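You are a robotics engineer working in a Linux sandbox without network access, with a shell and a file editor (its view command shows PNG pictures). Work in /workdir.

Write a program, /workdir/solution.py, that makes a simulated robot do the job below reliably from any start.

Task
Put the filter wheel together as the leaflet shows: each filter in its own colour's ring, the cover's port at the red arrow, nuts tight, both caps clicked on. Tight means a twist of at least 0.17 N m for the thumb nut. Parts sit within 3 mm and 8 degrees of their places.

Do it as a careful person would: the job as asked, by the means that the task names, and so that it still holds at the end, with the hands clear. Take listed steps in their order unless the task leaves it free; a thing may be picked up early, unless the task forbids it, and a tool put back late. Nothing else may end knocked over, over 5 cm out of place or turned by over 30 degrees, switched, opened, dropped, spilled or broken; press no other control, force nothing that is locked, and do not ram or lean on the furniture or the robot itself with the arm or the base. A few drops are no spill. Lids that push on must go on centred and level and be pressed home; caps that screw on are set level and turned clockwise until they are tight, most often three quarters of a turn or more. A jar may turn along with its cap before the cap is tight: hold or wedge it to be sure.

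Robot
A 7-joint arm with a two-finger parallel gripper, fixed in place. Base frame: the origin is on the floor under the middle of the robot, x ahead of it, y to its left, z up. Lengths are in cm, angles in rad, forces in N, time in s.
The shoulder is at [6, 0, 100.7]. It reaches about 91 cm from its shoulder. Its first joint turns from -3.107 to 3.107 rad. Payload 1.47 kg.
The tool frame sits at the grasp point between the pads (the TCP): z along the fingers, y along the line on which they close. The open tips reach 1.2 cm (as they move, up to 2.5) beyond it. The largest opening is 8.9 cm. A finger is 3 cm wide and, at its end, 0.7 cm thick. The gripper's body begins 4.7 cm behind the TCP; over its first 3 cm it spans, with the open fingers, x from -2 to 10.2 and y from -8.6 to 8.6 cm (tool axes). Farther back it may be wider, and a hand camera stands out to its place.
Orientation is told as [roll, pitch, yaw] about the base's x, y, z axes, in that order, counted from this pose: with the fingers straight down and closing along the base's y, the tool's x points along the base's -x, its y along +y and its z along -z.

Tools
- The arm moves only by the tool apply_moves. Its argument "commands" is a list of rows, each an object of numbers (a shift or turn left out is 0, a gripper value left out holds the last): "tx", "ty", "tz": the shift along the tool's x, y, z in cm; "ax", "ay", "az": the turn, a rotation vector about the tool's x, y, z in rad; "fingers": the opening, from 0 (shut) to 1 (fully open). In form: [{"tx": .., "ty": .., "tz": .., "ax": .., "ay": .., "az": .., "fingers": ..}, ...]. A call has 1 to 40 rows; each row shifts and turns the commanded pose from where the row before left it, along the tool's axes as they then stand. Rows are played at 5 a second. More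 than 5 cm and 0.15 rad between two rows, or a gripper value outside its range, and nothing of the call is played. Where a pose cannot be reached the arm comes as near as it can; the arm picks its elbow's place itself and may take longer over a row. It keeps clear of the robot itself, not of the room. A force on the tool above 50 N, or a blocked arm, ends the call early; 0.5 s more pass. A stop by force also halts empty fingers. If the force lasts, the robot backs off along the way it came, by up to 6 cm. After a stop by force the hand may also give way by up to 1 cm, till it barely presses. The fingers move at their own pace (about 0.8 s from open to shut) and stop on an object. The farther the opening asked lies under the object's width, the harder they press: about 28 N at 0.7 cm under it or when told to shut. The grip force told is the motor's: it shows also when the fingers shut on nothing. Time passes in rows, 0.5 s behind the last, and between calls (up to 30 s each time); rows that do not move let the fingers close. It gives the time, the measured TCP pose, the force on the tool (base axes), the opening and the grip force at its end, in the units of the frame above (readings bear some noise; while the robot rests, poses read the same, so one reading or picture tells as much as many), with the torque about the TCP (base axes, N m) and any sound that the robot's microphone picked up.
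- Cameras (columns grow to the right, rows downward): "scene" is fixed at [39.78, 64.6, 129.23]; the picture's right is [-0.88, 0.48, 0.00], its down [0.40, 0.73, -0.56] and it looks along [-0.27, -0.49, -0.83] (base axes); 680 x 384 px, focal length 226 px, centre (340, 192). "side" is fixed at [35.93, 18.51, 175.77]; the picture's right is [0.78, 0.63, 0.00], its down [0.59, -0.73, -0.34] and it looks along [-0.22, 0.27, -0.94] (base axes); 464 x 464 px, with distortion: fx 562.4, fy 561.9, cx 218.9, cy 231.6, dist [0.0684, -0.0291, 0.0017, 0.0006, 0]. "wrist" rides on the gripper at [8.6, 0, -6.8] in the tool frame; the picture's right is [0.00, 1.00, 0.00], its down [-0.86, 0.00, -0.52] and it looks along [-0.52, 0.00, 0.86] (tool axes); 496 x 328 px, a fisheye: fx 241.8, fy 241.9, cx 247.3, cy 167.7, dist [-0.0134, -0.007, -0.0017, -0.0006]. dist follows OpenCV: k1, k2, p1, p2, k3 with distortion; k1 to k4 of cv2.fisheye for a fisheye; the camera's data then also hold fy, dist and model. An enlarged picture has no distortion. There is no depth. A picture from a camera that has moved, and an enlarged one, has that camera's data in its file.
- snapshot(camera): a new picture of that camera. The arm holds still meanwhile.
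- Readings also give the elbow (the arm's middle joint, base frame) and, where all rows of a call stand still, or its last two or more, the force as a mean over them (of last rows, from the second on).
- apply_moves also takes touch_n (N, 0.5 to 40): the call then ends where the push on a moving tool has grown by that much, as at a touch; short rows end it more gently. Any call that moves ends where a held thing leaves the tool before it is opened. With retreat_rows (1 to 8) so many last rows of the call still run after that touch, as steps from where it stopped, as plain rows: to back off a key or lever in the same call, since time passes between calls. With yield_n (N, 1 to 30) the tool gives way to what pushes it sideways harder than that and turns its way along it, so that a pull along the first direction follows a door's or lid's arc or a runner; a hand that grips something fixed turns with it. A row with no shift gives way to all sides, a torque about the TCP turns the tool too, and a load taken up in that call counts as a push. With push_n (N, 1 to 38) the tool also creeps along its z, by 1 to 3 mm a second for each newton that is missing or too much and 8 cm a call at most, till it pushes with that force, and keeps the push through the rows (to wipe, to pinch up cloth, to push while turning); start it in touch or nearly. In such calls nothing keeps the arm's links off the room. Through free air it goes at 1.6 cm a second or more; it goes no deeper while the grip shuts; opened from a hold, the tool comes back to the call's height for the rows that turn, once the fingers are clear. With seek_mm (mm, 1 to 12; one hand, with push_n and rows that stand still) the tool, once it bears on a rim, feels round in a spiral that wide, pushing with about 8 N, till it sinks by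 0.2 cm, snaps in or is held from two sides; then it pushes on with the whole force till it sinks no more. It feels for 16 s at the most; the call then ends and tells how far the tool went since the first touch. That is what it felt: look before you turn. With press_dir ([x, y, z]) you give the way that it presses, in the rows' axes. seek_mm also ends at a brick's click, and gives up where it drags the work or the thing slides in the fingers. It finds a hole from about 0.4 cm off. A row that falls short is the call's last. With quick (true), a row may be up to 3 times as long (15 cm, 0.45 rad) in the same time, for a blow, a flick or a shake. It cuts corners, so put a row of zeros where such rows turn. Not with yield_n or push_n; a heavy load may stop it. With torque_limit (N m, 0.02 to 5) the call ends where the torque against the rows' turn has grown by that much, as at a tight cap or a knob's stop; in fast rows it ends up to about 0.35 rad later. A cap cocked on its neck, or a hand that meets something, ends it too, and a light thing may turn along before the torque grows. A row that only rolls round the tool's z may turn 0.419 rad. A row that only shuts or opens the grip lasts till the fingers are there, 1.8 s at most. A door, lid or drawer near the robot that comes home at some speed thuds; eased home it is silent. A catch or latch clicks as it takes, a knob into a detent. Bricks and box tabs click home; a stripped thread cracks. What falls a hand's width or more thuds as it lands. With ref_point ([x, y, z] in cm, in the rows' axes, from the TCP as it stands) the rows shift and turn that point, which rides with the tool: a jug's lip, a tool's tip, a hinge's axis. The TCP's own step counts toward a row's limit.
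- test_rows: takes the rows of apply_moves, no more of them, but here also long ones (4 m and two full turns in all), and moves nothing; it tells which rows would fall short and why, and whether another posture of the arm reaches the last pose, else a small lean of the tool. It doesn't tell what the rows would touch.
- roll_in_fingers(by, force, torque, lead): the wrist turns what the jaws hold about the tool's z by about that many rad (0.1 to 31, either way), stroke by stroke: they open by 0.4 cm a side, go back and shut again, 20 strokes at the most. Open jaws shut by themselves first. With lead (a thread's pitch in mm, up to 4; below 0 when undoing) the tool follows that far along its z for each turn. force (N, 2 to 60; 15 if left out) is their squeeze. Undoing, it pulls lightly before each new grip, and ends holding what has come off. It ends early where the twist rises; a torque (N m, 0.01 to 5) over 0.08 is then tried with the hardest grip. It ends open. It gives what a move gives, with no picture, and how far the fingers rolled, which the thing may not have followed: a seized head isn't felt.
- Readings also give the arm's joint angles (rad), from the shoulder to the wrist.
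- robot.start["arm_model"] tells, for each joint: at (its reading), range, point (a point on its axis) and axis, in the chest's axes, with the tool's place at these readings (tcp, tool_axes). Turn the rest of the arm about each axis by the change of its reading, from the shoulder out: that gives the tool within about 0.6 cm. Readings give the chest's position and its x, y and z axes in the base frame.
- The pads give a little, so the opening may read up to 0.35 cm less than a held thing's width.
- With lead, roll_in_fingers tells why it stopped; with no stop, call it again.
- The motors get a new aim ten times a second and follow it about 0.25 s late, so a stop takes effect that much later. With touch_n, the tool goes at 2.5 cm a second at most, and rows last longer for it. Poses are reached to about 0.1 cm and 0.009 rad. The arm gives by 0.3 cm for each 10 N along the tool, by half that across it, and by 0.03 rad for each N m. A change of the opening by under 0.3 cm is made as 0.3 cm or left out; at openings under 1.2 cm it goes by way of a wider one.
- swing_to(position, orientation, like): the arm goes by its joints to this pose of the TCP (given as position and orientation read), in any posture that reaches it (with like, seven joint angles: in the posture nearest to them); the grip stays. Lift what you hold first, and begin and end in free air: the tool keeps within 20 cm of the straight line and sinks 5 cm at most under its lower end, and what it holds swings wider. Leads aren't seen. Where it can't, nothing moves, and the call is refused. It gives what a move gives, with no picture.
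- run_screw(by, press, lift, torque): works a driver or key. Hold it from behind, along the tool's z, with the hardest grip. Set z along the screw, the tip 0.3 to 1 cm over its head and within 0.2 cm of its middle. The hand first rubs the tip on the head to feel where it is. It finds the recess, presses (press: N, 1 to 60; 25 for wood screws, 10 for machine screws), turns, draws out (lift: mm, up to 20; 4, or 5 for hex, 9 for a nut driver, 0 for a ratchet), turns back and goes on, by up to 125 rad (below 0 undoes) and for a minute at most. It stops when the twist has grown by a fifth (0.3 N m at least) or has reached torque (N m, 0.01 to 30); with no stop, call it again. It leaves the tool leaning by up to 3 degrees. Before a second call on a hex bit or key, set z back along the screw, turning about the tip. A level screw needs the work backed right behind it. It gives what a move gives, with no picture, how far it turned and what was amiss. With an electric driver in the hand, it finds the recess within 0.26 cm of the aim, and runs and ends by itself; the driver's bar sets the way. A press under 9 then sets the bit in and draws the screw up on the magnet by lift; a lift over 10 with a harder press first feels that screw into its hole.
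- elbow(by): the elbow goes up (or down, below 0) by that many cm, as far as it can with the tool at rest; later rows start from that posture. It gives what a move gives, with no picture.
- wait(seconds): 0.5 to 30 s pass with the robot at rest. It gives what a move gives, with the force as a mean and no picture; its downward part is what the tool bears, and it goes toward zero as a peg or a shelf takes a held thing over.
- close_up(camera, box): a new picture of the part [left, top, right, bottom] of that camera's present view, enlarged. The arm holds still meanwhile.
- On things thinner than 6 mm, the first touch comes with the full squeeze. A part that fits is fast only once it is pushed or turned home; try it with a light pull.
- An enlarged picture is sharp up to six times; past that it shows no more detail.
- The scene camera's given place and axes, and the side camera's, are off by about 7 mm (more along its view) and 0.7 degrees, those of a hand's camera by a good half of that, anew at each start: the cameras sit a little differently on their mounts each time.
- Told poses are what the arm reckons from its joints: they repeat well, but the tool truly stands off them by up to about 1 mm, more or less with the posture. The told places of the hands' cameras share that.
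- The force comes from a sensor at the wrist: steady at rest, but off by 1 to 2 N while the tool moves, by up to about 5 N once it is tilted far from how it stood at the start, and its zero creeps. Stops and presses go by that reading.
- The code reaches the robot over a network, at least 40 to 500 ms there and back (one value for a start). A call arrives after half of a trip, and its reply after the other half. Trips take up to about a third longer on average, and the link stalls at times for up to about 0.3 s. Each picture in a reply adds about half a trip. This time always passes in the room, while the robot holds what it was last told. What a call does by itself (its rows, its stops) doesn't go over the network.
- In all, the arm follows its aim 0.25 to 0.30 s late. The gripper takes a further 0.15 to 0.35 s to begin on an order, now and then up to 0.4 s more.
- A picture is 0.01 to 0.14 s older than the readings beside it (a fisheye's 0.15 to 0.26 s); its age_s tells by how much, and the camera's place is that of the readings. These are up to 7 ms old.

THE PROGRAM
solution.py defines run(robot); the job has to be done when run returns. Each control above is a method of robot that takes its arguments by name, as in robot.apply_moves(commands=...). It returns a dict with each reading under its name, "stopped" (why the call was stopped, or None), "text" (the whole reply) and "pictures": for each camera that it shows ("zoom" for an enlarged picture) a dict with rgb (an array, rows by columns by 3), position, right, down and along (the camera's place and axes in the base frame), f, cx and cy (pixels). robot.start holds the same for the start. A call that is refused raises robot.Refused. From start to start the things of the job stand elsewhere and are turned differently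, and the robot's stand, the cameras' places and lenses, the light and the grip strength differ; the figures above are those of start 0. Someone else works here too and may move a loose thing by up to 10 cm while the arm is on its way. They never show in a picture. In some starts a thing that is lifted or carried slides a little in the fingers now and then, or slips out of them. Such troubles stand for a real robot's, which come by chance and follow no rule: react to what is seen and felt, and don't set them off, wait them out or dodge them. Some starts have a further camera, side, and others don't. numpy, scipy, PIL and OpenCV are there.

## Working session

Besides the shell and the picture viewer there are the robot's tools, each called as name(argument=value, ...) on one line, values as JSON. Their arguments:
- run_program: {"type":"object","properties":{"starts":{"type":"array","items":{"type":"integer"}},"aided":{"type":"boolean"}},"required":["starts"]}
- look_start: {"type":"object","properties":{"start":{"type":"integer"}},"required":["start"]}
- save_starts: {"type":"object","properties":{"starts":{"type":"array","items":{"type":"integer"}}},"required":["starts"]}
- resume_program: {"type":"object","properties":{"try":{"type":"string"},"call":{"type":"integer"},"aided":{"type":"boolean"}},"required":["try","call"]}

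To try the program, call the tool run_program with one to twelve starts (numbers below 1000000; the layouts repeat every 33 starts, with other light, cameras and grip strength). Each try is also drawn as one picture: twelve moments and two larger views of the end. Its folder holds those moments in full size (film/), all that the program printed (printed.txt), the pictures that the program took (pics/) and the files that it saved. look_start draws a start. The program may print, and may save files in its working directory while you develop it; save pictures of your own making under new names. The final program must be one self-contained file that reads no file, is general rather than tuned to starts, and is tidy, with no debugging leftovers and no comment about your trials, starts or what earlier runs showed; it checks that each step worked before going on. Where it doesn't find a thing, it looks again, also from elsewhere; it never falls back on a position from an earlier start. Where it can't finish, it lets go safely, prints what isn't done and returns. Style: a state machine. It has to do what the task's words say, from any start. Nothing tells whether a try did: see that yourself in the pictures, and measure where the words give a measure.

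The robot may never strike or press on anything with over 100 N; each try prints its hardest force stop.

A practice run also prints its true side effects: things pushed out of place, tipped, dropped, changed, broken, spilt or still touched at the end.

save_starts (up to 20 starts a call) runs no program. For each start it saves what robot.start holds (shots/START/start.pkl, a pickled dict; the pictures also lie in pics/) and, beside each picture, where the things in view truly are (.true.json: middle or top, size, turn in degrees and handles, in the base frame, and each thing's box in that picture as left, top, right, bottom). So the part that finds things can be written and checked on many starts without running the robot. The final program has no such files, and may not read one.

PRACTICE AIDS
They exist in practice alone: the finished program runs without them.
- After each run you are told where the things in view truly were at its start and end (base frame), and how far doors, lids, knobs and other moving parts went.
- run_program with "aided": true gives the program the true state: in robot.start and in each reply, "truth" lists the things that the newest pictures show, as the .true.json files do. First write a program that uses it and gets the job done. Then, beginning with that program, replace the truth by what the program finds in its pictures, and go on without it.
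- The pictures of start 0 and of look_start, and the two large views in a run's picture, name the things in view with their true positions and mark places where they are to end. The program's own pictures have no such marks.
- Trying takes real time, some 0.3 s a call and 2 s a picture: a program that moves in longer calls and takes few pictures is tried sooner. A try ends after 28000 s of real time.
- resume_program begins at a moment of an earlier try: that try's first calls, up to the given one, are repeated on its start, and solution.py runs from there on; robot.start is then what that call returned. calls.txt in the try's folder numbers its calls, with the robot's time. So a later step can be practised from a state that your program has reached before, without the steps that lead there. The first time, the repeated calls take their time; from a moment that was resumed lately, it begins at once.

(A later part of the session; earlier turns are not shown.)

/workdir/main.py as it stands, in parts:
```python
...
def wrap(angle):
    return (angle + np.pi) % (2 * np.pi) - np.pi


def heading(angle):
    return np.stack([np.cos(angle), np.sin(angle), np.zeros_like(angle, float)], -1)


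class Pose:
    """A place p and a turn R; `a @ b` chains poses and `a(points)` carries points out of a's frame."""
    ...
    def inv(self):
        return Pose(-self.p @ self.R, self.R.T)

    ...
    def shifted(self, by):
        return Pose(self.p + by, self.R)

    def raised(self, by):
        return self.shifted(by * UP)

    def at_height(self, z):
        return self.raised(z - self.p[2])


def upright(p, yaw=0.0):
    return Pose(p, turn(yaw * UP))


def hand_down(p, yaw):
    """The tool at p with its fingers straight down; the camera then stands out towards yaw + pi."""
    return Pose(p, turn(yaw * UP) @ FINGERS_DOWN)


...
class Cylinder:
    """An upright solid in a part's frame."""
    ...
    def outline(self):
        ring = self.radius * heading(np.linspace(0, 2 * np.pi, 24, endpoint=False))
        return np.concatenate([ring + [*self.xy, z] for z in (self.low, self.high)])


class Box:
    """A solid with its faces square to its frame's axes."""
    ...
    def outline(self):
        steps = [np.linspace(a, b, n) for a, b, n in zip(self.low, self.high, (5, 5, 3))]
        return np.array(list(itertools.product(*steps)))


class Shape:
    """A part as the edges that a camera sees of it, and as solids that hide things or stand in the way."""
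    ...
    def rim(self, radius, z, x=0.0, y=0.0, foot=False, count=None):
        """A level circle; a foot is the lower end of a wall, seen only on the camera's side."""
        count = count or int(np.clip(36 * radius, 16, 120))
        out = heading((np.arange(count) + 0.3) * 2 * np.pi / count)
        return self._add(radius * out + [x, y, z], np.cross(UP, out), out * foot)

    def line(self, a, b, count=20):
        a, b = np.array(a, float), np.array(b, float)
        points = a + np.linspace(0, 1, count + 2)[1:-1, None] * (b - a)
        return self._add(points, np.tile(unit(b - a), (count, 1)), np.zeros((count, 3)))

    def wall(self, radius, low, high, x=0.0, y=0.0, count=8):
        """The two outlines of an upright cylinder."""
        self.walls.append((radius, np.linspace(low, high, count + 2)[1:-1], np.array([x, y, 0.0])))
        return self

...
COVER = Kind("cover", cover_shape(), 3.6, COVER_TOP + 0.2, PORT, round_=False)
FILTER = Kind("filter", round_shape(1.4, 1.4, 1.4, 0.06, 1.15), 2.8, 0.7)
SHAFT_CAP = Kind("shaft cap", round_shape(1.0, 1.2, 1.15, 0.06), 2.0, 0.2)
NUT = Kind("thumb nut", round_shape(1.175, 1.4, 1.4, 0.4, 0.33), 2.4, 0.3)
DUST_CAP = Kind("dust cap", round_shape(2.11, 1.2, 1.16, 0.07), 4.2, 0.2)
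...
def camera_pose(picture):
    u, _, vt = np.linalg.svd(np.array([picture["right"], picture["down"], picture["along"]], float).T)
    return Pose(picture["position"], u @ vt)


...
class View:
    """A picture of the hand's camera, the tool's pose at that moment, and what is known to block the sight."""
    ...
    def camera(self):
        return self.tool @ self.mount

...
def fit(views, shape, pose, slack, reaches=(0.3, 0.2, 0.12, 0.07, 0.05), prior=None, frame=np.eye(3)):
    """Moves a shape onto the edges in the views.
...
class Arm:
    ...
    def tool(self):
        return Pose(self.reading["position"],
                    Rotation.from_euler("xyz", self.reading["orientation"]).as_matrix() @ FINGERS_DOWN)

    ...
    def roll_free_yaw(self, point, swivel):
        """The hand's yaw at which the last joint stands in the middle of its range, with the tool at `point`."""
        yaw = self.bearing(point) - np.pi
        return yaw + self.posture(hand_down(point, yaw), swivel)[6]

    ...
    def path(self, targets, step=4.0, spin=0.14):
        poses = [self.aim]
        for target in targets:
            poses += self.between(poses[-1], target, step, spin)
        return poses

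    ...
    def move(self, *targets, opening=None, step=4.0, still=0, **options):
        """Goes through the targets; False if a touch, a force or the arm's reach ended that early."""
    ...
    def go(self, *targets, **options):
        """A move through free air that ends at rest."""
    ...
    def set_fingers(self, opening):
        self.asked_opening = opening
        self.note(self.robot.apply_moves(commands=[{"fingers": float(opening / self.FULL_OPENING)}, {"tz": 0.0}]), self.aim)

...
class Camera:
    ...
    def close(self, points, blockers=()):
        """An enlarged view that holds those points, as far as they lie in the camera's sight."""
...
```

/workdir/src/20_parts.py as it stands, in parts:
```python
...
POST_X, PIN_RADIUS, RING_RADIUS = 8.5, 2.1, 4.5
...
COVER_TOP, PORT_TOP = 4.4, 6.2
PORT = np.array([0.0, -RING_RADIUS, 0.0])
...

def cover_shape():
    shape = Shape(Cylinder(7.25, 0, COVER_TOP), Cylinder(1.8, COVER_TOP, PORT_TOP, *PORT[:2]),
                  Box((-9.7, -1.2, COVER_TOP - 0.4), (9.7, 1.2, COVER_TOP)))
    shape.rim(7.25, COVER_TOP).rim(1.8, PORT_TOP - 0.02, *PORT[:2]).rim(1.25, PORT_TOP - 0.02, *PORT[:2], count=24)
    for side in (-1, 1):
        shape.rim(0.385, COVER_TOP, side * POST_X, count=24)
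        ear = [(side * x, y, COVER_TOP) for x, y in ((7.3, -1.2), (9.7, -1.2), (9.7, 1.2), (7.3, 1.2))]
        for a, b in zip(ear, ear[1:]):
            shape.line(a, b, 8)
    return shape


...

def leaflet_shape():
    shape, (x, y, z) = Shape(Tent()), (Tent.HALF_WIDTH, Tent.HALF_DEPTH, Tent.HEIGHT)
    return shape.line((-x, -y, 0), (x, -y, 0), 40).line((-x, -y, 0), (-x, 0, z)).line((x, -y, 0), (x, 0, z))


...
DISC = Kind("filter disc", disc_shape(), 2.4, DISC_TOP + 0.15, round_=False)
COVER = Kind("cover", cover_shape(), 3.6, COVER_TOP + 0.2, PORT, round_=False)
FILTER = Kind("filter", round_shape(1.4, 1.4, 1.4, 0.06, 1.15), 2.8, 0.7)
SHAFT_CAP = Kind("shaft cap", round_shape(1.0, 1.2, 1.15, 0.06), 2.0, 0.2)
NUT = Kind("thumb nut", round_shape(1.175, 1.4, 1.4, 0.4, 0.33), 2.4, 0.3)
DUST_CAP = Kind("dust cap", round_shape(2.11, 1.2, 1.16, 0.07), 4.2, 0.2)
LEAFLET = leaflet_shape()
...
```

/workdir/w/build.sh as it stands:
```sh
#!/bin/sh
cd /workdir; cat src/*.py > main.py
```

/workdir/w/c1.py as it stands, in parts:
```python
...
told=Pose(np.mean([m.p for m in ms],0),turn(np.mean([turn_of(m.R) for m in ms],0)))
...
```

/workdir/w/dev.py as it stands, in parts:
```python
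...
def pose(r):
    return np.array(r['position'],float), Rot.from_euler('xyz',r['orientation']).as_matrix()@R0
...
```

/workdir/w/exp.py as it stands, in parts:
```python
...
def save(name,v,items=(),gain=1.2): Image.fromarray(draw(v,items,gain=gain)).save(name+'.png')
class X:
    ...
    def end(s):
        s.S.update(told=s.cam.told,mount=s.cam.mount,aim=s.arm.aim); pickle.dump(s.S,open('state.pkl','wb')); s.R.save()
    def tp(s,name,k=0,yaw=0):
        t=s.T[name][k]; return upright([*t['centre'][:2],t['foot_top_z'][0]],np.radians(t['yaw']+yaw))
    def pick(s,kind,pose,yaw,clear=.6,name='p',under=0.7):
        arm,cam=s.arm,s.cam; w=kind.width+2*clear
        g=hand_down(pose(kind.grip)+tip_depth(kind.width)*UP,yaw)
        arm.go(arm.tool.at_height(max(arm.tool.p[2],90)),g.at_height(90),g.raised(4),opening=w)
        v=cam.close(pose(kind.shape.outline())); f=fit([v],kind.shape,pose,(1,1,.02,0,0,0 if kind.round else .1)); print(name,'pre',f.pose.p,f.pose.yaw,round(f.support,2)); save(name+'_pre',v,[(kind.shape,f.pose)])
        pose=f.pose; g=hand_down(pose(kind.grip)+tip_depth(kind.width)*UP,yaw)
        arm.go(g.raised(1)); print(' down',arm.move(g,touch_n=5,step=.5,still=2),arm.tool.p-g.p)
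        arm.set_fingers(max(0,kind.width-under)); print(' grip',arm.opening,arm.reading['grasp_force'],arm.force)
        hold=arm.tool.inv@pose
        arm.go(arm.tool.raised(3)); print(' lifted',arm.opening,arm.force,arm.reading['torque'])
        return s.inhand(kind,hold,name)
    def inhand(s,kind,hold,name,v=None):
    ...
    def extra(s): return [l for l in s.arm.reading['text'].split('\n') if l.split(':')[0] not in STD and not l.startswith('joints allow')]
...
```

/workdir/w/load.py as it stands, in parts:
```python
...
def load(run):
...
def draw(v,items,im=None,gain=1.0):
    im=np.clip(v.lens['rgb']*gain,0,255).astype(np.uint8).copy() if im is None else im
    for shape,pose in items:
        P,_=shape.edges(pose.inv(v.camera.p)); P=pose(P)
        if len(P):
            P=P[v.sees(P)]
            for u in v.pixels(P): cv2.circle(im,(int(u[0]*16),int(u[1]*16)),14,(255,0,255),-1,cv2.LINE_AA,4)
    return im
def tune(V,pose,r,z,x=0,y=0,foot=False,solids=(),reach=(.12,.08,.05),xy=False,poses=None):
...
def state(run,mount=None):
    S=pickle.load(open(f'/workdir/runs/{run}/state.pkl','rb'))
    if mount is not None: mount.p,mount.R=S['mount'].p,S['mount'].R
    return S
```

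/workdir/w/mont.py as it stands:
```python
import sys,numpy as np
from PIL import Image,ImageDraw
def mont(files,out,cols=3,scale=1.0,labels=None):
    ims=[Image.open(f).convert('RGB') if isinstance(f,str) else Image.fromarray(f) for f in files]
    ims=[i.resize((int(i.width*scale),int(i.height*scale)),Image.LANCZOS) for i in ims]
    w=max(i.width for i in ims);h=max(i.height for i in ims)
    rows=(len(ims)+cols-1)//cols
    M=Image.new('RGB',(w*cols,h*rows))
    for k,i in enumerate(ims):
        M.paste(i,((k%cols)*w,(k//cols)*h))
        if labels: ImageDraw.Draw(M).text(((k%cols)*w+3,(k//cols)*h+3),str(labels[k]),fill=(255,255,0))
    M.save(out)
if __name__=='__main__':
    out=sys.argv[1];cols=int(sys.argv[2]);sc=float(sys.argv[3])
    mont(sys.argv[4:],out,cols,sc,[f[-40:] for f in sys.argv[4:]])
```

```bash
cd /workdir; R=runs/012_start0; python3 w/mont.py w/a.png 3 1.0 $R/cap_pre.png $R/cap_hand.png $R/cap2_hand.png $R/shaft.png $R/cap3_hand.png $R/placed.png; python3 - <<'E'
import pickle
L=pickle.load(open('/workdir/runs/012_start0/log.pkl','rb'))
for n,k,r in L:
    if 'snap' in r['text']: print(r.keys(), r['text'])
E
```

```text
dict_keys(['stopped', 'text', 'time_s', 'position', 'orientation', 'wrist_force', 'mean force', 'torque', 'grip_width', 'grasp_force', 'joint angles', 'elbow', "joints allow a turn about the tool's z of", 'chest position', 'chest axes', 'heard', 'pictures']) time_s: 102.6
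position: [13.67, 43.37, 83.16]
orientation: [0.003, 0.002, -1.588]
wrist_force: [1.3, -0.9, 9.6]
mean force: [1.01, -0.56, 9.71]
torque: [-0.02, -0.09, 0.04]
grip_width: 1.96
grasp_force: 24.9
joint angles: [0.035, 0.67, 1.433, 2.272, -0.853, 0.963, 0.454]
elbow: [24.6, 5.9, 123.21]
joints allow a turn about the tool's z of: [2.967, -3.665]
chest position: [0.01, -0.01, 100.71]
chest axes: [[1.0, 0.0, 0.0], [0.0, 1.0, 0.0002], [0.0, -0.0002, 1.0]]
heard: snap
```

View /workdir/w/a.png

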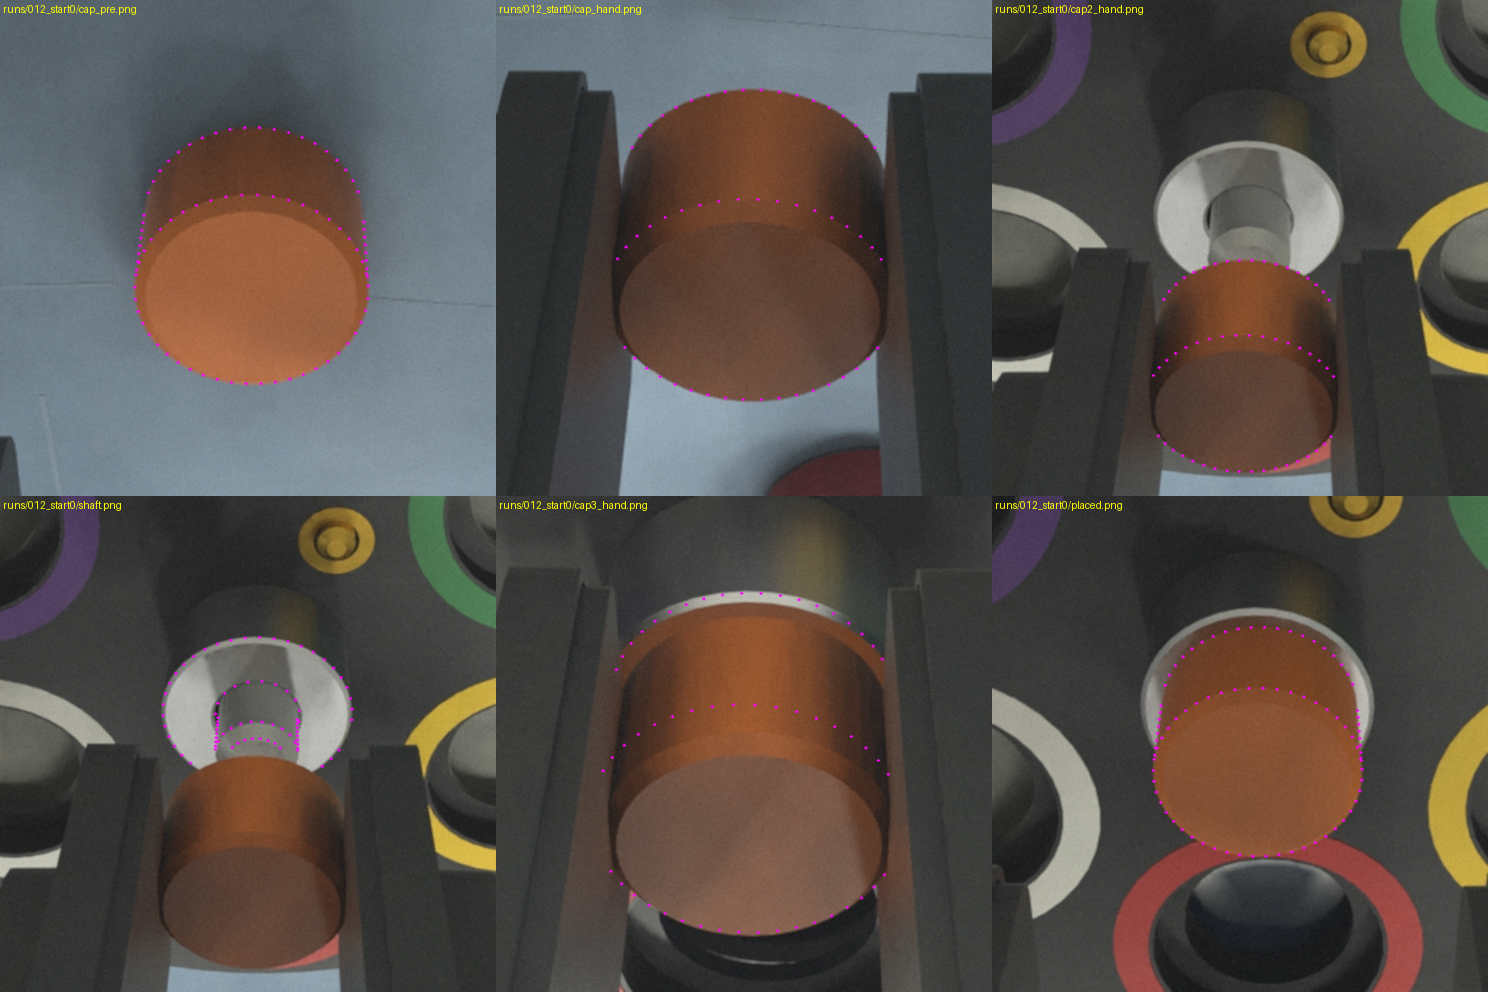

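```bash
cd /workdir; cat w/c1.py | head -8; python3 - <<'E'
import sys; sys.path.insert(0,'/workdir/w')
from load import *
S=state('010_start0'); told,mount=S['told'],S['mount']
L=pickle.load(open('runs/008_start0/log.pkl','rb')); LA=pickle.load(open('runs/005_start0/log.pkl','rb'))
print([l['tag'] for l in L]); print([l['tag'] for l in LA])
def views(L): return [View(l['pic'],Pose(l['position'],camera_pose(l['pic']).R@told.R.T),mount) for l in L]
ims=[]
for tag in ('filter','shaftcap','nut','dust'):
    V=views([l for l in L if l['tag']==tag]); print(tag,[v.camera.p for v in V])
    ims+=[np.clip(v.lens['rgb']*1.5,0,255).astype(np.uint8) for v in V[:3]]
mont(ims,'w/a.png',4,.9)
E
```

```text
import sys,pickle,time; sys.path.insert(0,'/workdir'); sys.path.insert(0,'/workdir/w')
from main import *
np.set_printoptions(precision=3,suppress=True,linewidth=150)
def tool_of(r): return Pose(r['position'],Rotation.from_euler('xyz',r['orientation']).as_matrix()@FINGERS_DOWN)
D=Shape(Cylinder(6.6,-.8,0),Cylinder(1.2,0,1.2))
for k in range(6):
    c=4.5*heading((k+.5)*np.pi/3); D.rim(1.96,0,*c[:2],count=40).rim(1.495,0,*c[:2],count=32)
D.rim(.487,0,2.1).rim(.28,0,2.1).rim(1.2,1.22).rim(.535,1.22).rim(6.6,0)
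['disc', 'disc', 'disc', 'disc', 'disc', 'disc', 'disc', 'disc', 'disc', 'disc', 'disc', 'disc', 'disc', 'fingers', 'fingers', 'fingers', 'fingers', 'filter', 'shaftcap', 'nut', 'dust', 'filter', 'shaftcap', 'nut', 'dust', 'filter', 'shaftcap', 'nut', 'dust']
['hub', 'post+', 'post-', 'base', 'hub', 'post+', 'post-', 'base', 'hub', 'post+', 'post-', 'base', 'hub', 'post+', 'post-', 'base', 'hub', 'post+', 'post-', 'base', 'hub', 'post+', 'post-', 'base', 'disc', 'dischub', 'disc', 'dischub', 'disc', 'dischub', 'disc', 'dischub', 'disc', 'dischub', 'cover', 'port', 'ear+', 'ear-', 'cover', 'port', 'ear+', 'ear-', 'cover', 'port', 'ear+', 'ear-', 'cover', 'port', 'ear+', 'ear-', 'filter', 'shaftcap', 'nut', 'dust', 'filter', 'shaftcap', 'nut', 'dust', 'filter', 'shaftcap', 'nut', 'dust', 'filter', 'shaftcap', 'nut', 'dust']
filter [array([23.395, 50.314, 91.842]), array([32.276, 58.57 , 91.902]), array([40.536, 50.078, 91.902])]
shaftcap [array([23.395, 50.315, 91.842]), array([32.276, 58.57 , 91.902]), array([40.535, 50.08 , 91.902])]
nut [array([23.395, 50.314, 91.842]), array([32.276, 58.57 , 91.902]), array([40.536, 50.08 , 91.901])]
dust [array([23.395, 50.315, 91.842]), array([32.276, 58.57 , 91.902]), array([40.536, 50.08 , 91.901])]
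```

View /workdir/w/a.png

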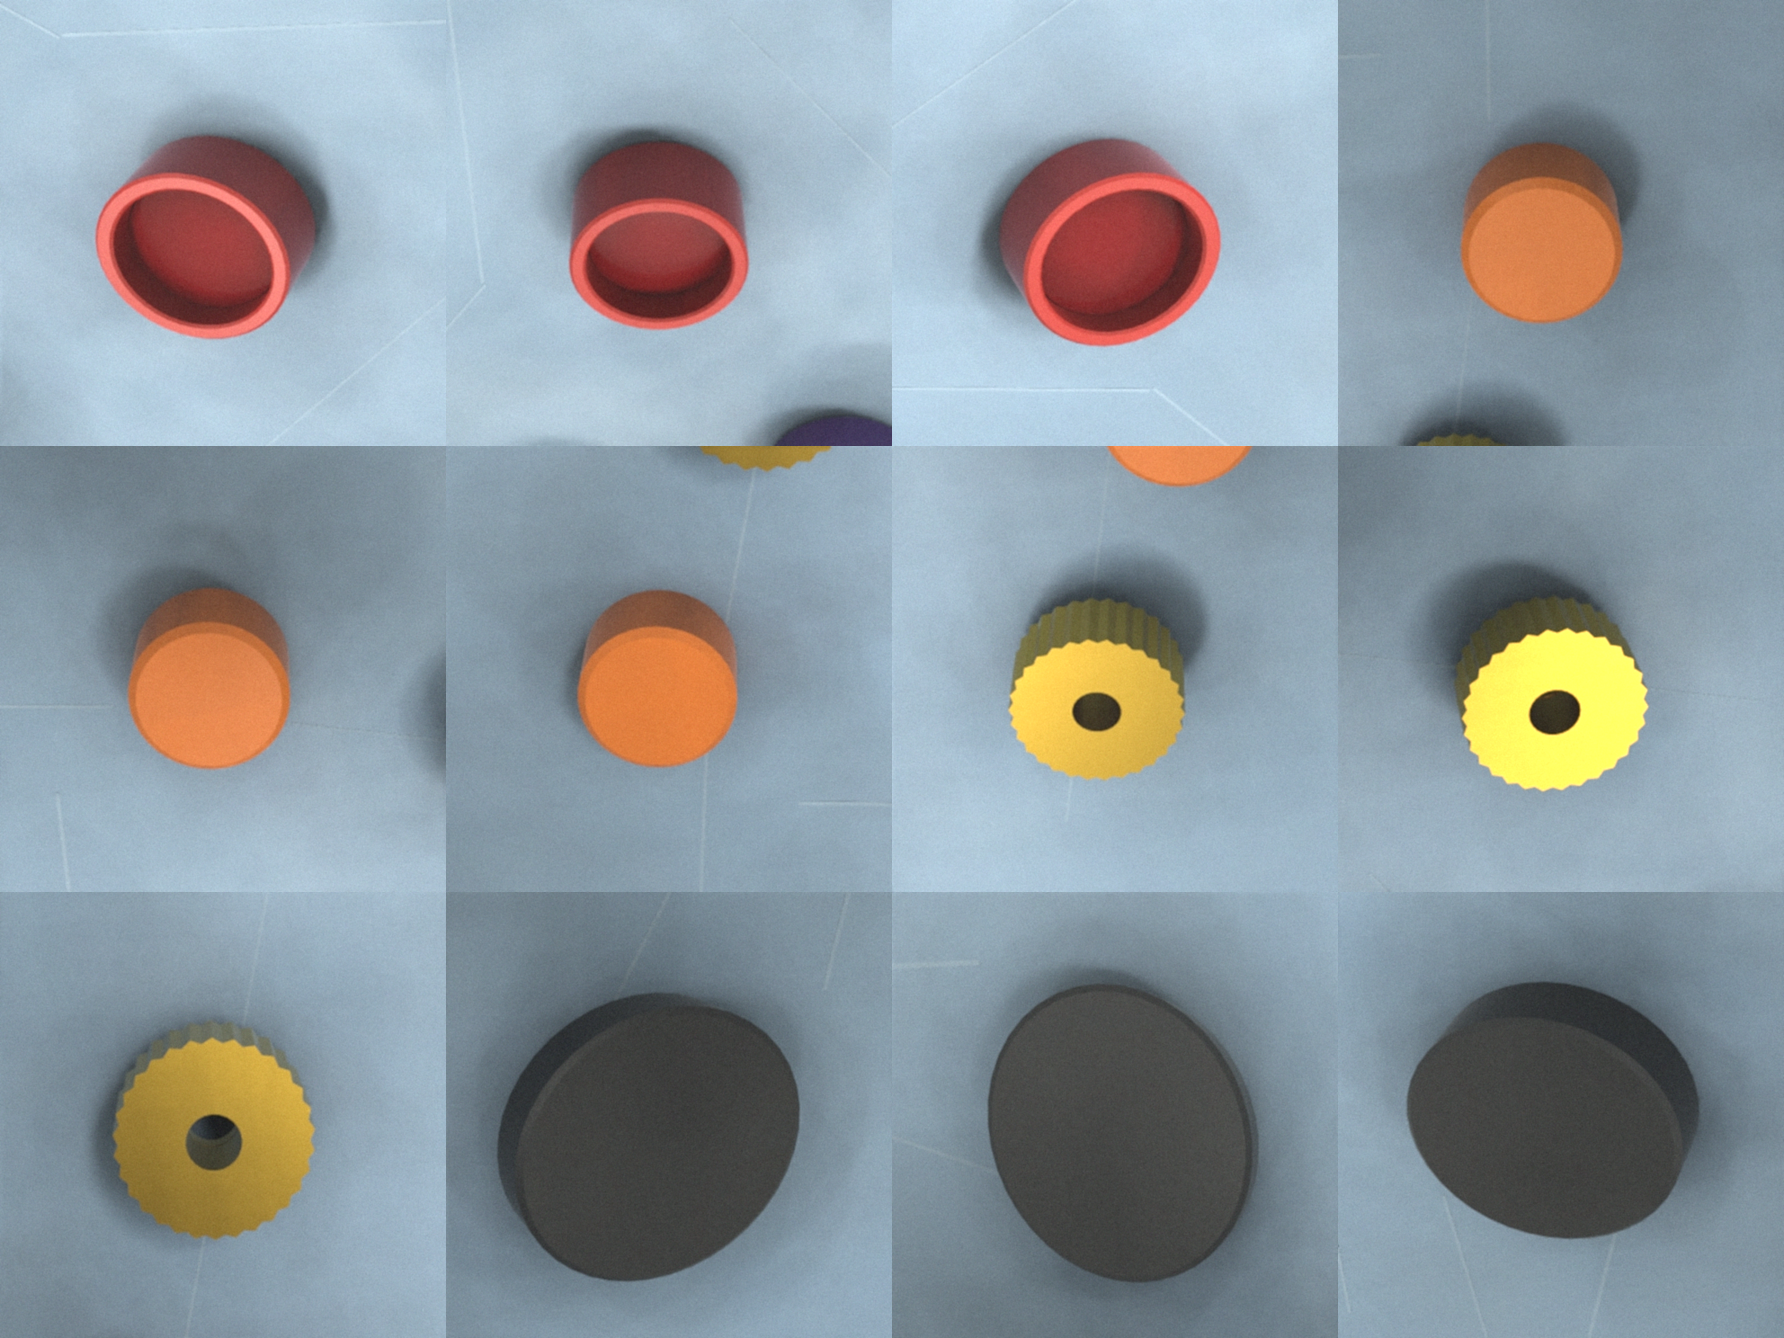

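```bash
cd /workdir; python3 - <<'E'
import sys; sys.path.insert(0,'/workdir/w')
from load import *
S=state('010_start0'); told,mount=S['told'],S['mount']
L=pickle.load(open('runs/008_start0/log.pkl','rb')); LA=pickle.load(open('runs/005_start0/log.pkl','rb'))
def views(L): return [View(l['pic'],Pose(l['position'],camera_pose(l['pic']).R@told.R.T),mount) for l in L]
R=(.06,.04,.03)
for tag,kind,c,feats in [('filter',FILTER,[32.7,42.2],[(1.4,1.35),(1.35,1.4),(1.15,1.4),(1.4,.05,0,0,True),(1.15,.6)]),('shaftcap',SHAFT_CAP,[31.6,50.6],[(1,1.1),(.91,1.2),(1,.05,0,0,True)]),('nut',NUT,[35.9,49.5],[(1.175,1.4),(.32,1.4),(1.175,.4,0,0,True)]),('dust',DUST_CAP,[28.3,57.7],[(2.11,1.12),(2.03,1.2),(2.11,.05,0,0,True)])]:
    V=views([l for l in L if l['tag']==tag])
    f=fit(V,kind.shape,upright([*c,74.01]),(1,1,0,0,0,0)); print(tag,f.pose.p,f.support)
    for a in feats: print('  ',a,tune(V,f.pose,*a,reach=R,xy=True))
V=views([l for l in LA if l['tag'] in('cover','port','ear+','ear-')])
f=fit(V,COVER.shape,upright([-8.7,54.6,74.01],.017),(1,1,0,0,0,.1)); print('cover',f.pose.p,f.pose.yaw,f.support)
for a in [(7.25,4.4),(1.8,6.2,0,-4.5),(1.25,6.2,0,-4.5),(1.8,4.4,0,-4.5,True),(.385,4.4,8.5),(.385,4.4,-8.5),(7.25,0,0,0,True)]: print(a,tune(V,f.pose,*a,reach=(.15,.1,.05),xy=True))
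mont([draw(v,[(COVER.shape,f.pose)]) for v in V[:12]],'w/a.png',4,.9)
E
```

```text
filter [32.667 42.126 74.01 ] 0.9742120343839542
   (1.4, 1.35) [  1.4     1.424   0.002   0.014   0.035 180.   ]
   (1.35, 1.4) [  1.355   1.484  -0.003   0.014   0.051 179.   ]
   (1.15, 1.4) [  1.15    1.426   0.002   0.011   0.052 180.   ]
   (1.4, 0.05, 0, 0, True) [ 1.387  0.073  0.001  0.011  0.05  76.   ]
   (1.15, 0.6) [  1.176   0.581  -0.003  -0.003   0.151 102.   ]
shaftcap [31.585 50.566 74.01 ] 0.996
   (1, 1.1) [  1.001   1.165  -0.001   0.      0.03  180.   ]
   (0.91, 1.2) [  0.899   1.271   0.001   0.002   0.038 151.   ]
   (1, 0.05, 0, 0, True) [ 1.001  0.073 -0.001  0.001  0.029 72.   ]
nut [35.938 49.437 74.01 ] 0.7987804878048781
   (1.175, 1.4) [  1.172   1.47   -0.019   0.02    0.053 180.   ]
   (0.32, 1.4) [  0.33    1.474  -0.02    0.02    0.013 180.   ]
   (1.175, 0.4, 0, 0, True) [ 1.174  0.473 -0.019  0.018  0.057 67.   ]
dust [28.422 57.664 74.01 ] 0.9863636363636363
   (2.11, 1.12) [  2.117   1.155  -0.001   0.005   0.036 175.   ]
   (2.03, 1.2) [  2.017   1.269   0.004   0.007   0.049 133.   ]
   (2.11, 0.05, 0, 0, True) [ 2.119  0.069  0.     0.003  0.034 54.   ]
cover [-8.616 54.572 74.01 ] 0.011894168444535589 0.8474654377880184
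(7.25, 4.4) [  7.244   4.474   0.006  -0.003   0.1   317.   ]
(1.8, 6.2, 0, -4.5) [  1.792   6.214   0.     -4.5     0.094 463.   ]
(1.25, 6.2, 0, -4.5) [  1.255   6.22    0.002  -4.513   0.16  467.   ]
(1.8, 4.4, 0, -4.5, True) [  1.8     4.521  -0.006  -4.495   0.066 167.   ]
(0.385, 4.4, 8.5) [  0.388   4.474   8.494  -0.02    0.099 480.   ]
(0.385, 4.4, -8.5) [  0.384   4.461  -8.479  -0.019   0.085 477.   ]
(7.25, 0, 0, 0, True) [ 7.237  0.298  0.003  0.002  0.133 33.   ]
```

View /workdir/w/a.png

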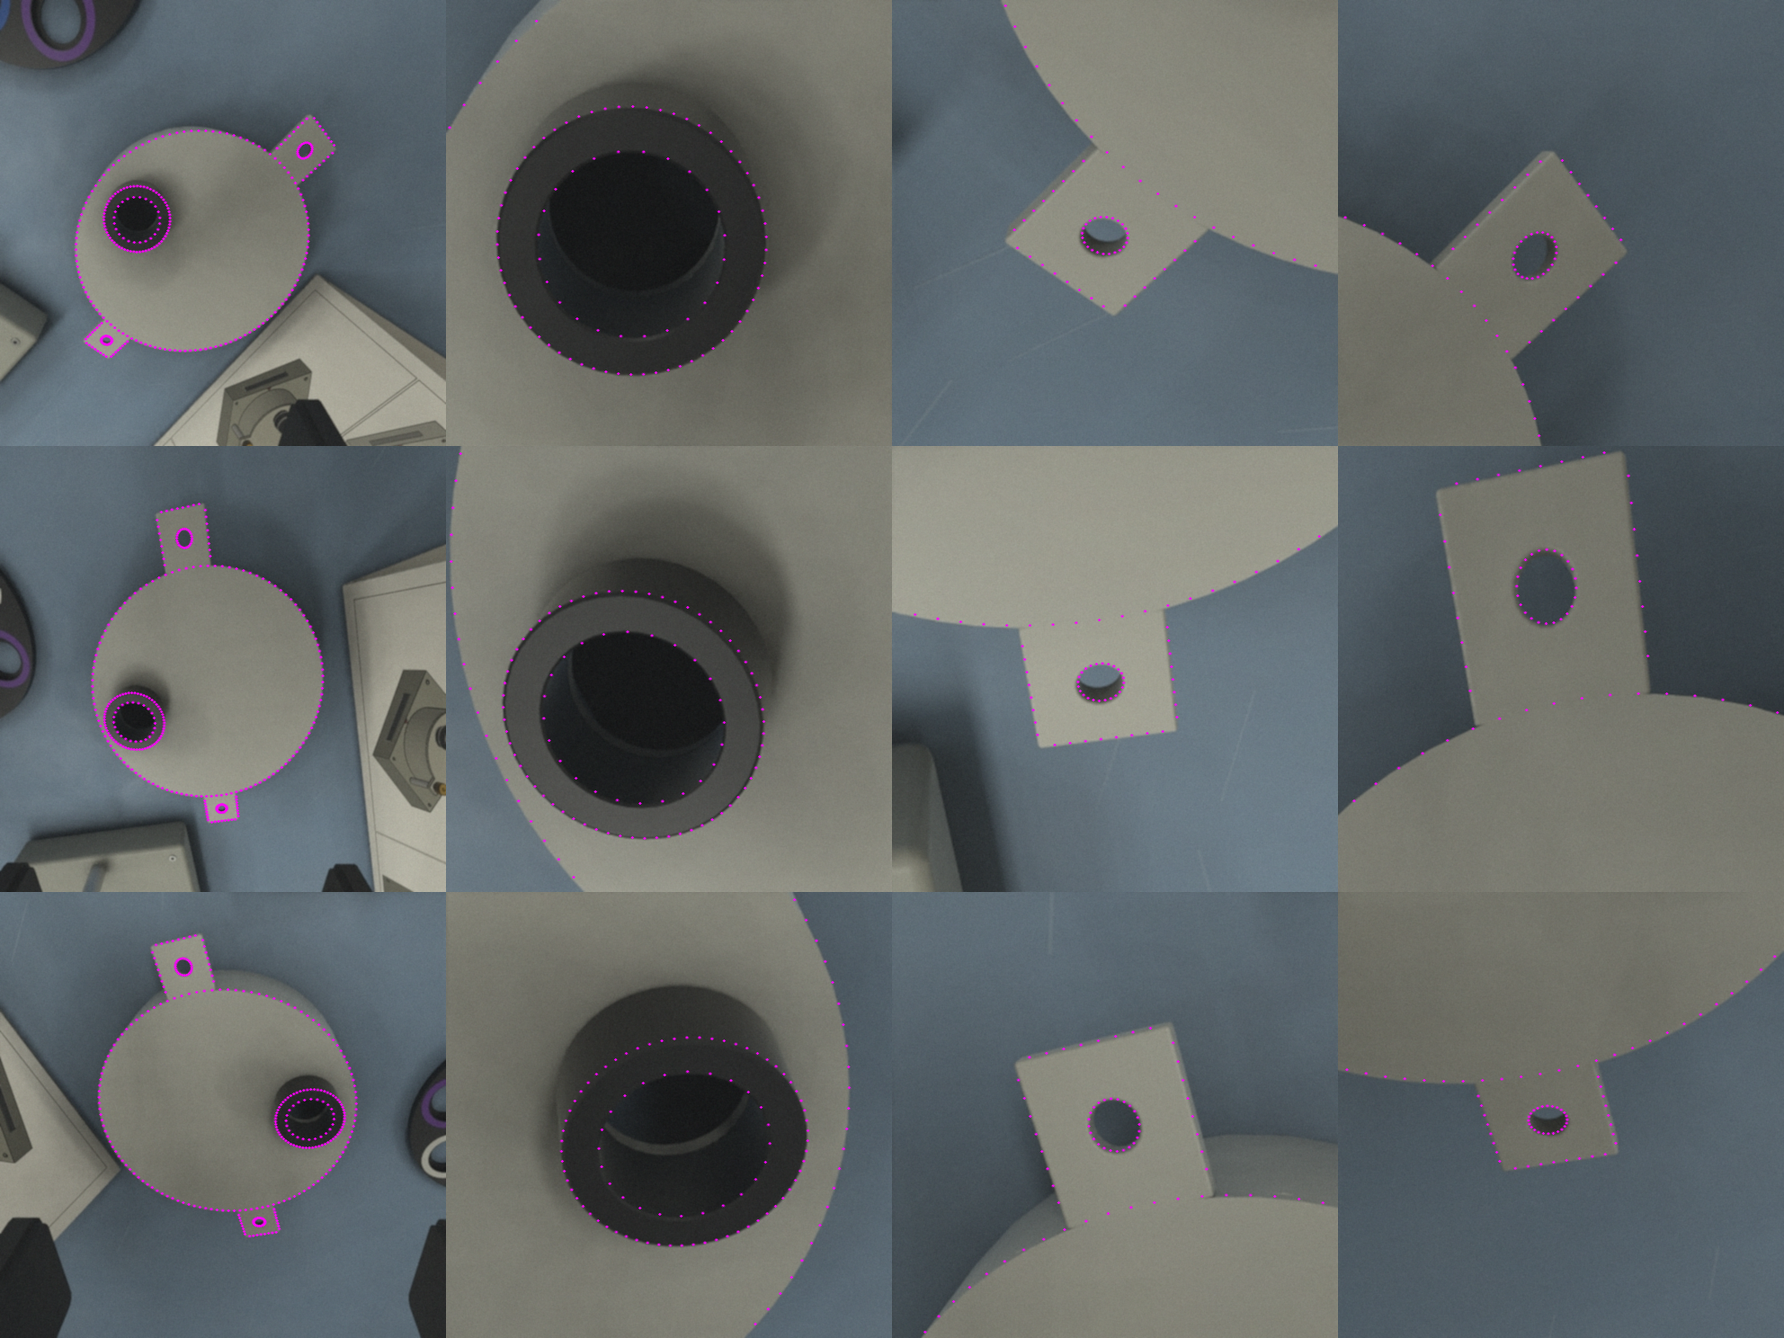

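```bash
cd /workdir; python3 - <<'E'
p='src/20_parts.py'; s=open(p).read()
a=s.index('def cover_shape'); b=s.index('def leaflet_shape')
s=s[:a]+'''def port_shape():
    x, y, top = *PORT[:2], PORT_TOP - 0.05
    return (Shape(Cylinder(1.8, COVER_TOP, top, x, y)).rim(1.795, top, x, y).rim(1.255, top, x, y, count=24)
            .rim(1.8, COVER_TOP + 0.02, x, y, foot=True).wall(1.8, COVER_TOP, top, x, y))


def cover_shape():
    shape = Shape(Cylinder(7.25, 0, COVER_TOP), Box((-9.7, -1.17, COVER_TOP - 0.4), (9.7, 1.17, COVER_TOP)))
    for side in (-1, 1):
        shape.rim(0.385, COVER_TOP, side * POST_X, count=24)
        ear = [(side * x, y, COVER_TOP) for x, y in ((7.3, -1.17), (9.7, -1.17), (9.7, 1.17), (7.3, 1.17))]
        for a, b in zip(ear, ear[1:]):
            shape.line(a, b, 8)
    return shape.rim(7.245, COVER_TOP) + port_shape()


def round_shape(radius, foot, top, inner_radius, inner_top):
    """A small round part: a wall from foot to top, and an inner edge on its upper face."""
    shape = Shape(Cylinder(radius, foot, top)).rim(radius, top, count=48).rim(radius, foot, foot=True, count=48)
    return shape.rim(inner_radius, inner_top, count=40).wall(radius, foot, top)


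'''+s[b:]
s=s.replace("round_shape(1.4, 1.4, 1.4, 0.06, 1.15)","round_shape(1.398, 0.01, 1.35, 1.15, 1.35)").replace("round_shape(1.0, 1.2, 1.15, 0.06)","round_shape(1.0, 0, 1.1, 0.9, 1.2)").replace("round_shape(1.175, 1.4, 1.4, 0.4, 0.33)","round_shape(1.173, 0.4, 1.4, 0.33, 1.4)").replace("round_shape(2.11, 1.2, 1.16, 0.07)","round_shape(2.118, 0, 1.09, 2.017, 1.2)")
open(p,'w').write(s)
p='w/exp.py'; s=open(p).read()
s=s.replace("f=fit([v],kind.shape,pose,(1,1,.02,0,0,0 if kind.round else .1))","f=fit([v],kind.shape,pose,(1,1,.1,0,0,0 if kind.round else .1))")
open(p,'w').write(s)
E
sh w/build.sh
cat > solution.py <<'E'
import sys; sys.path[:0]=['/workdir','/workdir/w']
from exp import *
def run(robot):
    x=X(robot,'012_start0'); arm,cam=x.arm,x.cam
    try:
        d,b=x.S['disc'],x.S['base'].at_height(74.01)
        c=x.tp('camera filter').at_height(74.05)
        y0=arm.roll_free_yaw(c.p,.5)
        h=x.pick(FILTER,c,y0,name='f')
        ring=4.5*heading(np.radians(210.)); yaw=d.yaw+np.radians(210+90)+np.pi
        print('free',arm.roll_free_yaw(d(ring),.5),wrap(yaw))
        t=hand_down((0,0,0),yaw); t=t.shifted(d(ring)+[0,0,.8]-(t@h).p)
        arm.go(arm.tool.at_height(90),t.at_height(90),t.raised(.6))
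        v=cam.close((arm.tool@h)(FILTER.shape.outline())*[1,1,1]); h=x.inhand(FILTER,h,'f2',v)
        v=cam.close(d(DISC.shape.outline()),[(FILTER.shape,v.tool@h),(SHAFT_CAP.shape,d.raised(2))]); x.inhand(FILTER,h,'f2b',v) if 0 else 0
        f=fit([v],DISC.shape,d,(1,1,1,.01,.01,.1)); print('disc',f.pose.p,d.p,f.pose.yaw,f.pose.tilt,f.support); save('disc',v,[(DISC.shape,f.pose)]); d=f.pose
        seat=upright(d(ring)+[0,0,.8],yaw+np.pi); t=t.shifted(seat.p-(t@h).p)
        for off in [(0,0),(.06,0),(-.06,0),(0,.06),(0,-.06),(.12,0),(-.12,0),(0,.12),(0,-.12),(.2,0),(0,.2),(0,0)]:
            g=t.shifted(seat.R@[*off,0]); arm.go(g.raised(.25)); p0=(seat.inv@arm.tool@h).p
            ok=arm.move(g.raised(-.9),touch_n=4,step=.1); print(off,p0,(seat.inv@arm.tool@h).p,seat.R.T@arm.force,x.extra()[1:])
        h=x.inhand(FILTER,h,'f3'); print((seat.inv@arm.tool@h).p)
        arm.set_fingers(3.5); arm.go(arm.tool.raised(4))
        v=cam.close(seat([[2,2,0],[-2,-2,0],[2,-2,0],[-2,2,0]])); S=Shape().rim(1.398,1.35).rim(1.15,1.35); f=fit([v],S,seat.raised(-.6),(.1,.1,1,0,0,0)); print('placed',(seat.inv@f.pose).p,f.support); save('placed',v,[(S,f.pose)])
    finally: x.end()
E
```

```text
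(no output)
```

resume_program(try="runs/012_start0", call=79)

```text
start 0: the program ran to its end; ended at 198 s after 39 calls; force stops 0; side effects: none; picture: runs/013_start0/film.png
truly, at the start (base frame, cm): filter wheel base middle [13.7, 43.4, 78.6], turned 1.0 degrees; filter disc middle [-14.8, 36.6, 75.0], turned -89.0 degrees; camera filter middle [32.7, 42.2, 74.7], turned -4.0 degrees; camera filter middle [30.7, 33.2, 74.7], turned 74.0 degrees; camera filter middle [53.5, 38.9, 74.7], turned 174.0 degrees; camera filter middle [39.7, 43.4, 74.7], turned 20.0 degrees; camera filter middle [36.2, 35.7, 74.7], turned -112.0 degrees; camera filter middle [17.6, 30.5, 74.7], turned 109.0 degrees; wheel cover middle [-8.7, 54.6, 77.1], turned 1.0 degrees; shaft cap middle [31.6, 50.6, 74.6], turned -60.0 degrees; thumb nut middle [35.9, 49.5, 74.7], turned -7.0 degrees; thumb nut middle [42.8, 57.8, 74.7], turned 2.0 degrees; dust cap middle [28.3, 57.7, 74.6], turned -79.0 degrees
truly, at the end (base frame, cm): filter wheel base middle [13.7, 43.4, 78.6], turned 1.0 degrees; filter disc middle [13.7, 43.4, 79.4], turned 1.0 degrees; camera filter middle [13.7, 38.9, 79.3], turned -93.0 degrees; camera filter middle [30.7, 33.2, 74.7], turned 74.0 degrees; camera filter middle [53.5, 38.9, 74.7], turned 174.0 degrees; camera filter middle [39.7, 43.4, 74.7], turned 20.0 degrees; camera filter middle [36.2, 35.7, 74.7], turned -112.0 degrees; camera filter middle [17.6, 30.5, 74.7], turned 109.0 degrees; wheel cover middle [-8.7, 54.6, 77.1], turned 1.0 degrees; shaft cap middle [13.7, 43.4, 81.0], turned -62.0 degrees; thumb nut middle [35.9, 49.5, 74.7], turned -7.0 degrees; thumb nut middle [42.8, 57.8, 74.7], turned 2.0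 degrees; dust cap middle [28.3, 57.7, 74.6], turned -79.0 degrees; leaflet middle [4.8, 77.8, 87.3], turned 12.0 degrees
f pre [32.7   42.142 74.087] -0.06981317007695965 0.87
 down True [ 0.03  -0.062  0.06 ]
 grip 2.8 21.8 [-0.09 -0.39  0.71]
 lifted 2.8 [-0.16 -0.62 -0.21] [0.06, 0.01, 0.01]
  search 0.5961538461538461
 in hand [ 0.051 -0.031  3.253] -> [0.097 0.025 3.222] rot [-0.037  0.02  -0.   ] 0.6 104
free -1.175953270251548 -3.1380949891934016
 in hand [0.097 0.025 3.222] -> [0.043 0.015 3.273] rot [ 0.027 -0.027 -0.   ] 0.9 106
disc [13.688 43.369 78.397] [13.742 43.435 78.408] 1.044987386888659 0.0010286853974786439 0.979328165374677
(0, 0) [0.008 0.01  0.306] [-0.002  0.006 -0.514] [-0.1  0.1  0.7] []
(0.06, 0) [ 0.085 -0.004  0.186] [ 0.065  0.006 -0.524] [-0.001 -0.3    0.3  ] []
(-0.06, 0) [-0.015  0.066  0.236] [-0.025  0.003 -0.534] [ 0.1 -0.1  0.6] []
(0, 0.06) [-0.025  0.093  0.216] [-0.045  0.083 -0.514] [-0.001 -0.2    0.8  ] []
(0, -0.06) [-0.016 -0.057  0.226] [ 0.004 -0.057 -0.524] [-0.1  0.1  0.6] []
(0.12, 0) [ 0.094 -0.037  0.236] [ 0.104 -0.057 -0.524] [-0.099  0.2    0.6  ] []
(-0.12, 0) [-0.055  0.033  0.186] [-0.105  0.043 -0.534] [0.  0.  0.4] []
(0, 0.12) [-0.015  0.143  0.246] [-0.035  0.143 -0.104] [-0.1 -0.1 -0.1] []
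(0, -0.12) [ 0.044 -0.137  0.226] [ 0.028 -0.097 -0.234] [-0.197  0.901 -0.6  ] []
(0.2, 0) [ 0.204 -0.028  0.246] [ 0.204 -0.028 -0.514] [ 0.1 -0.1  0.1] []
(0, 0.2) [-0.034  0.19   0.216] [-0.014  0.23  -0.014] [-0.3    0.001  0.1  ] []
(0, 0) [ 0.041 -0.027  0.246] [-0.025 -0.007 -0.514] [-0.2    0.001  0.2  ] []
  search 0.7547169811320755
 in hand [0.043 0.015 3.273] -> [0.012 0.016 3.282] rot [ 0.002 -0.009  0.   ] 0.76 106
[-0.056 -0.009 -0.523]
placed [ 0.053  0.013 -0.482] 0.9340659340659341
```

```bash
cd /workdir; R=runs/013_start0; python3 w/mont.py w/a.png 3 1.0 $R/f_pre.png $R/f_hand.png $R/f2_hand.png $R/disc.png $R/f3_hand.png $R/placed.png
```

```text
(no output)
```

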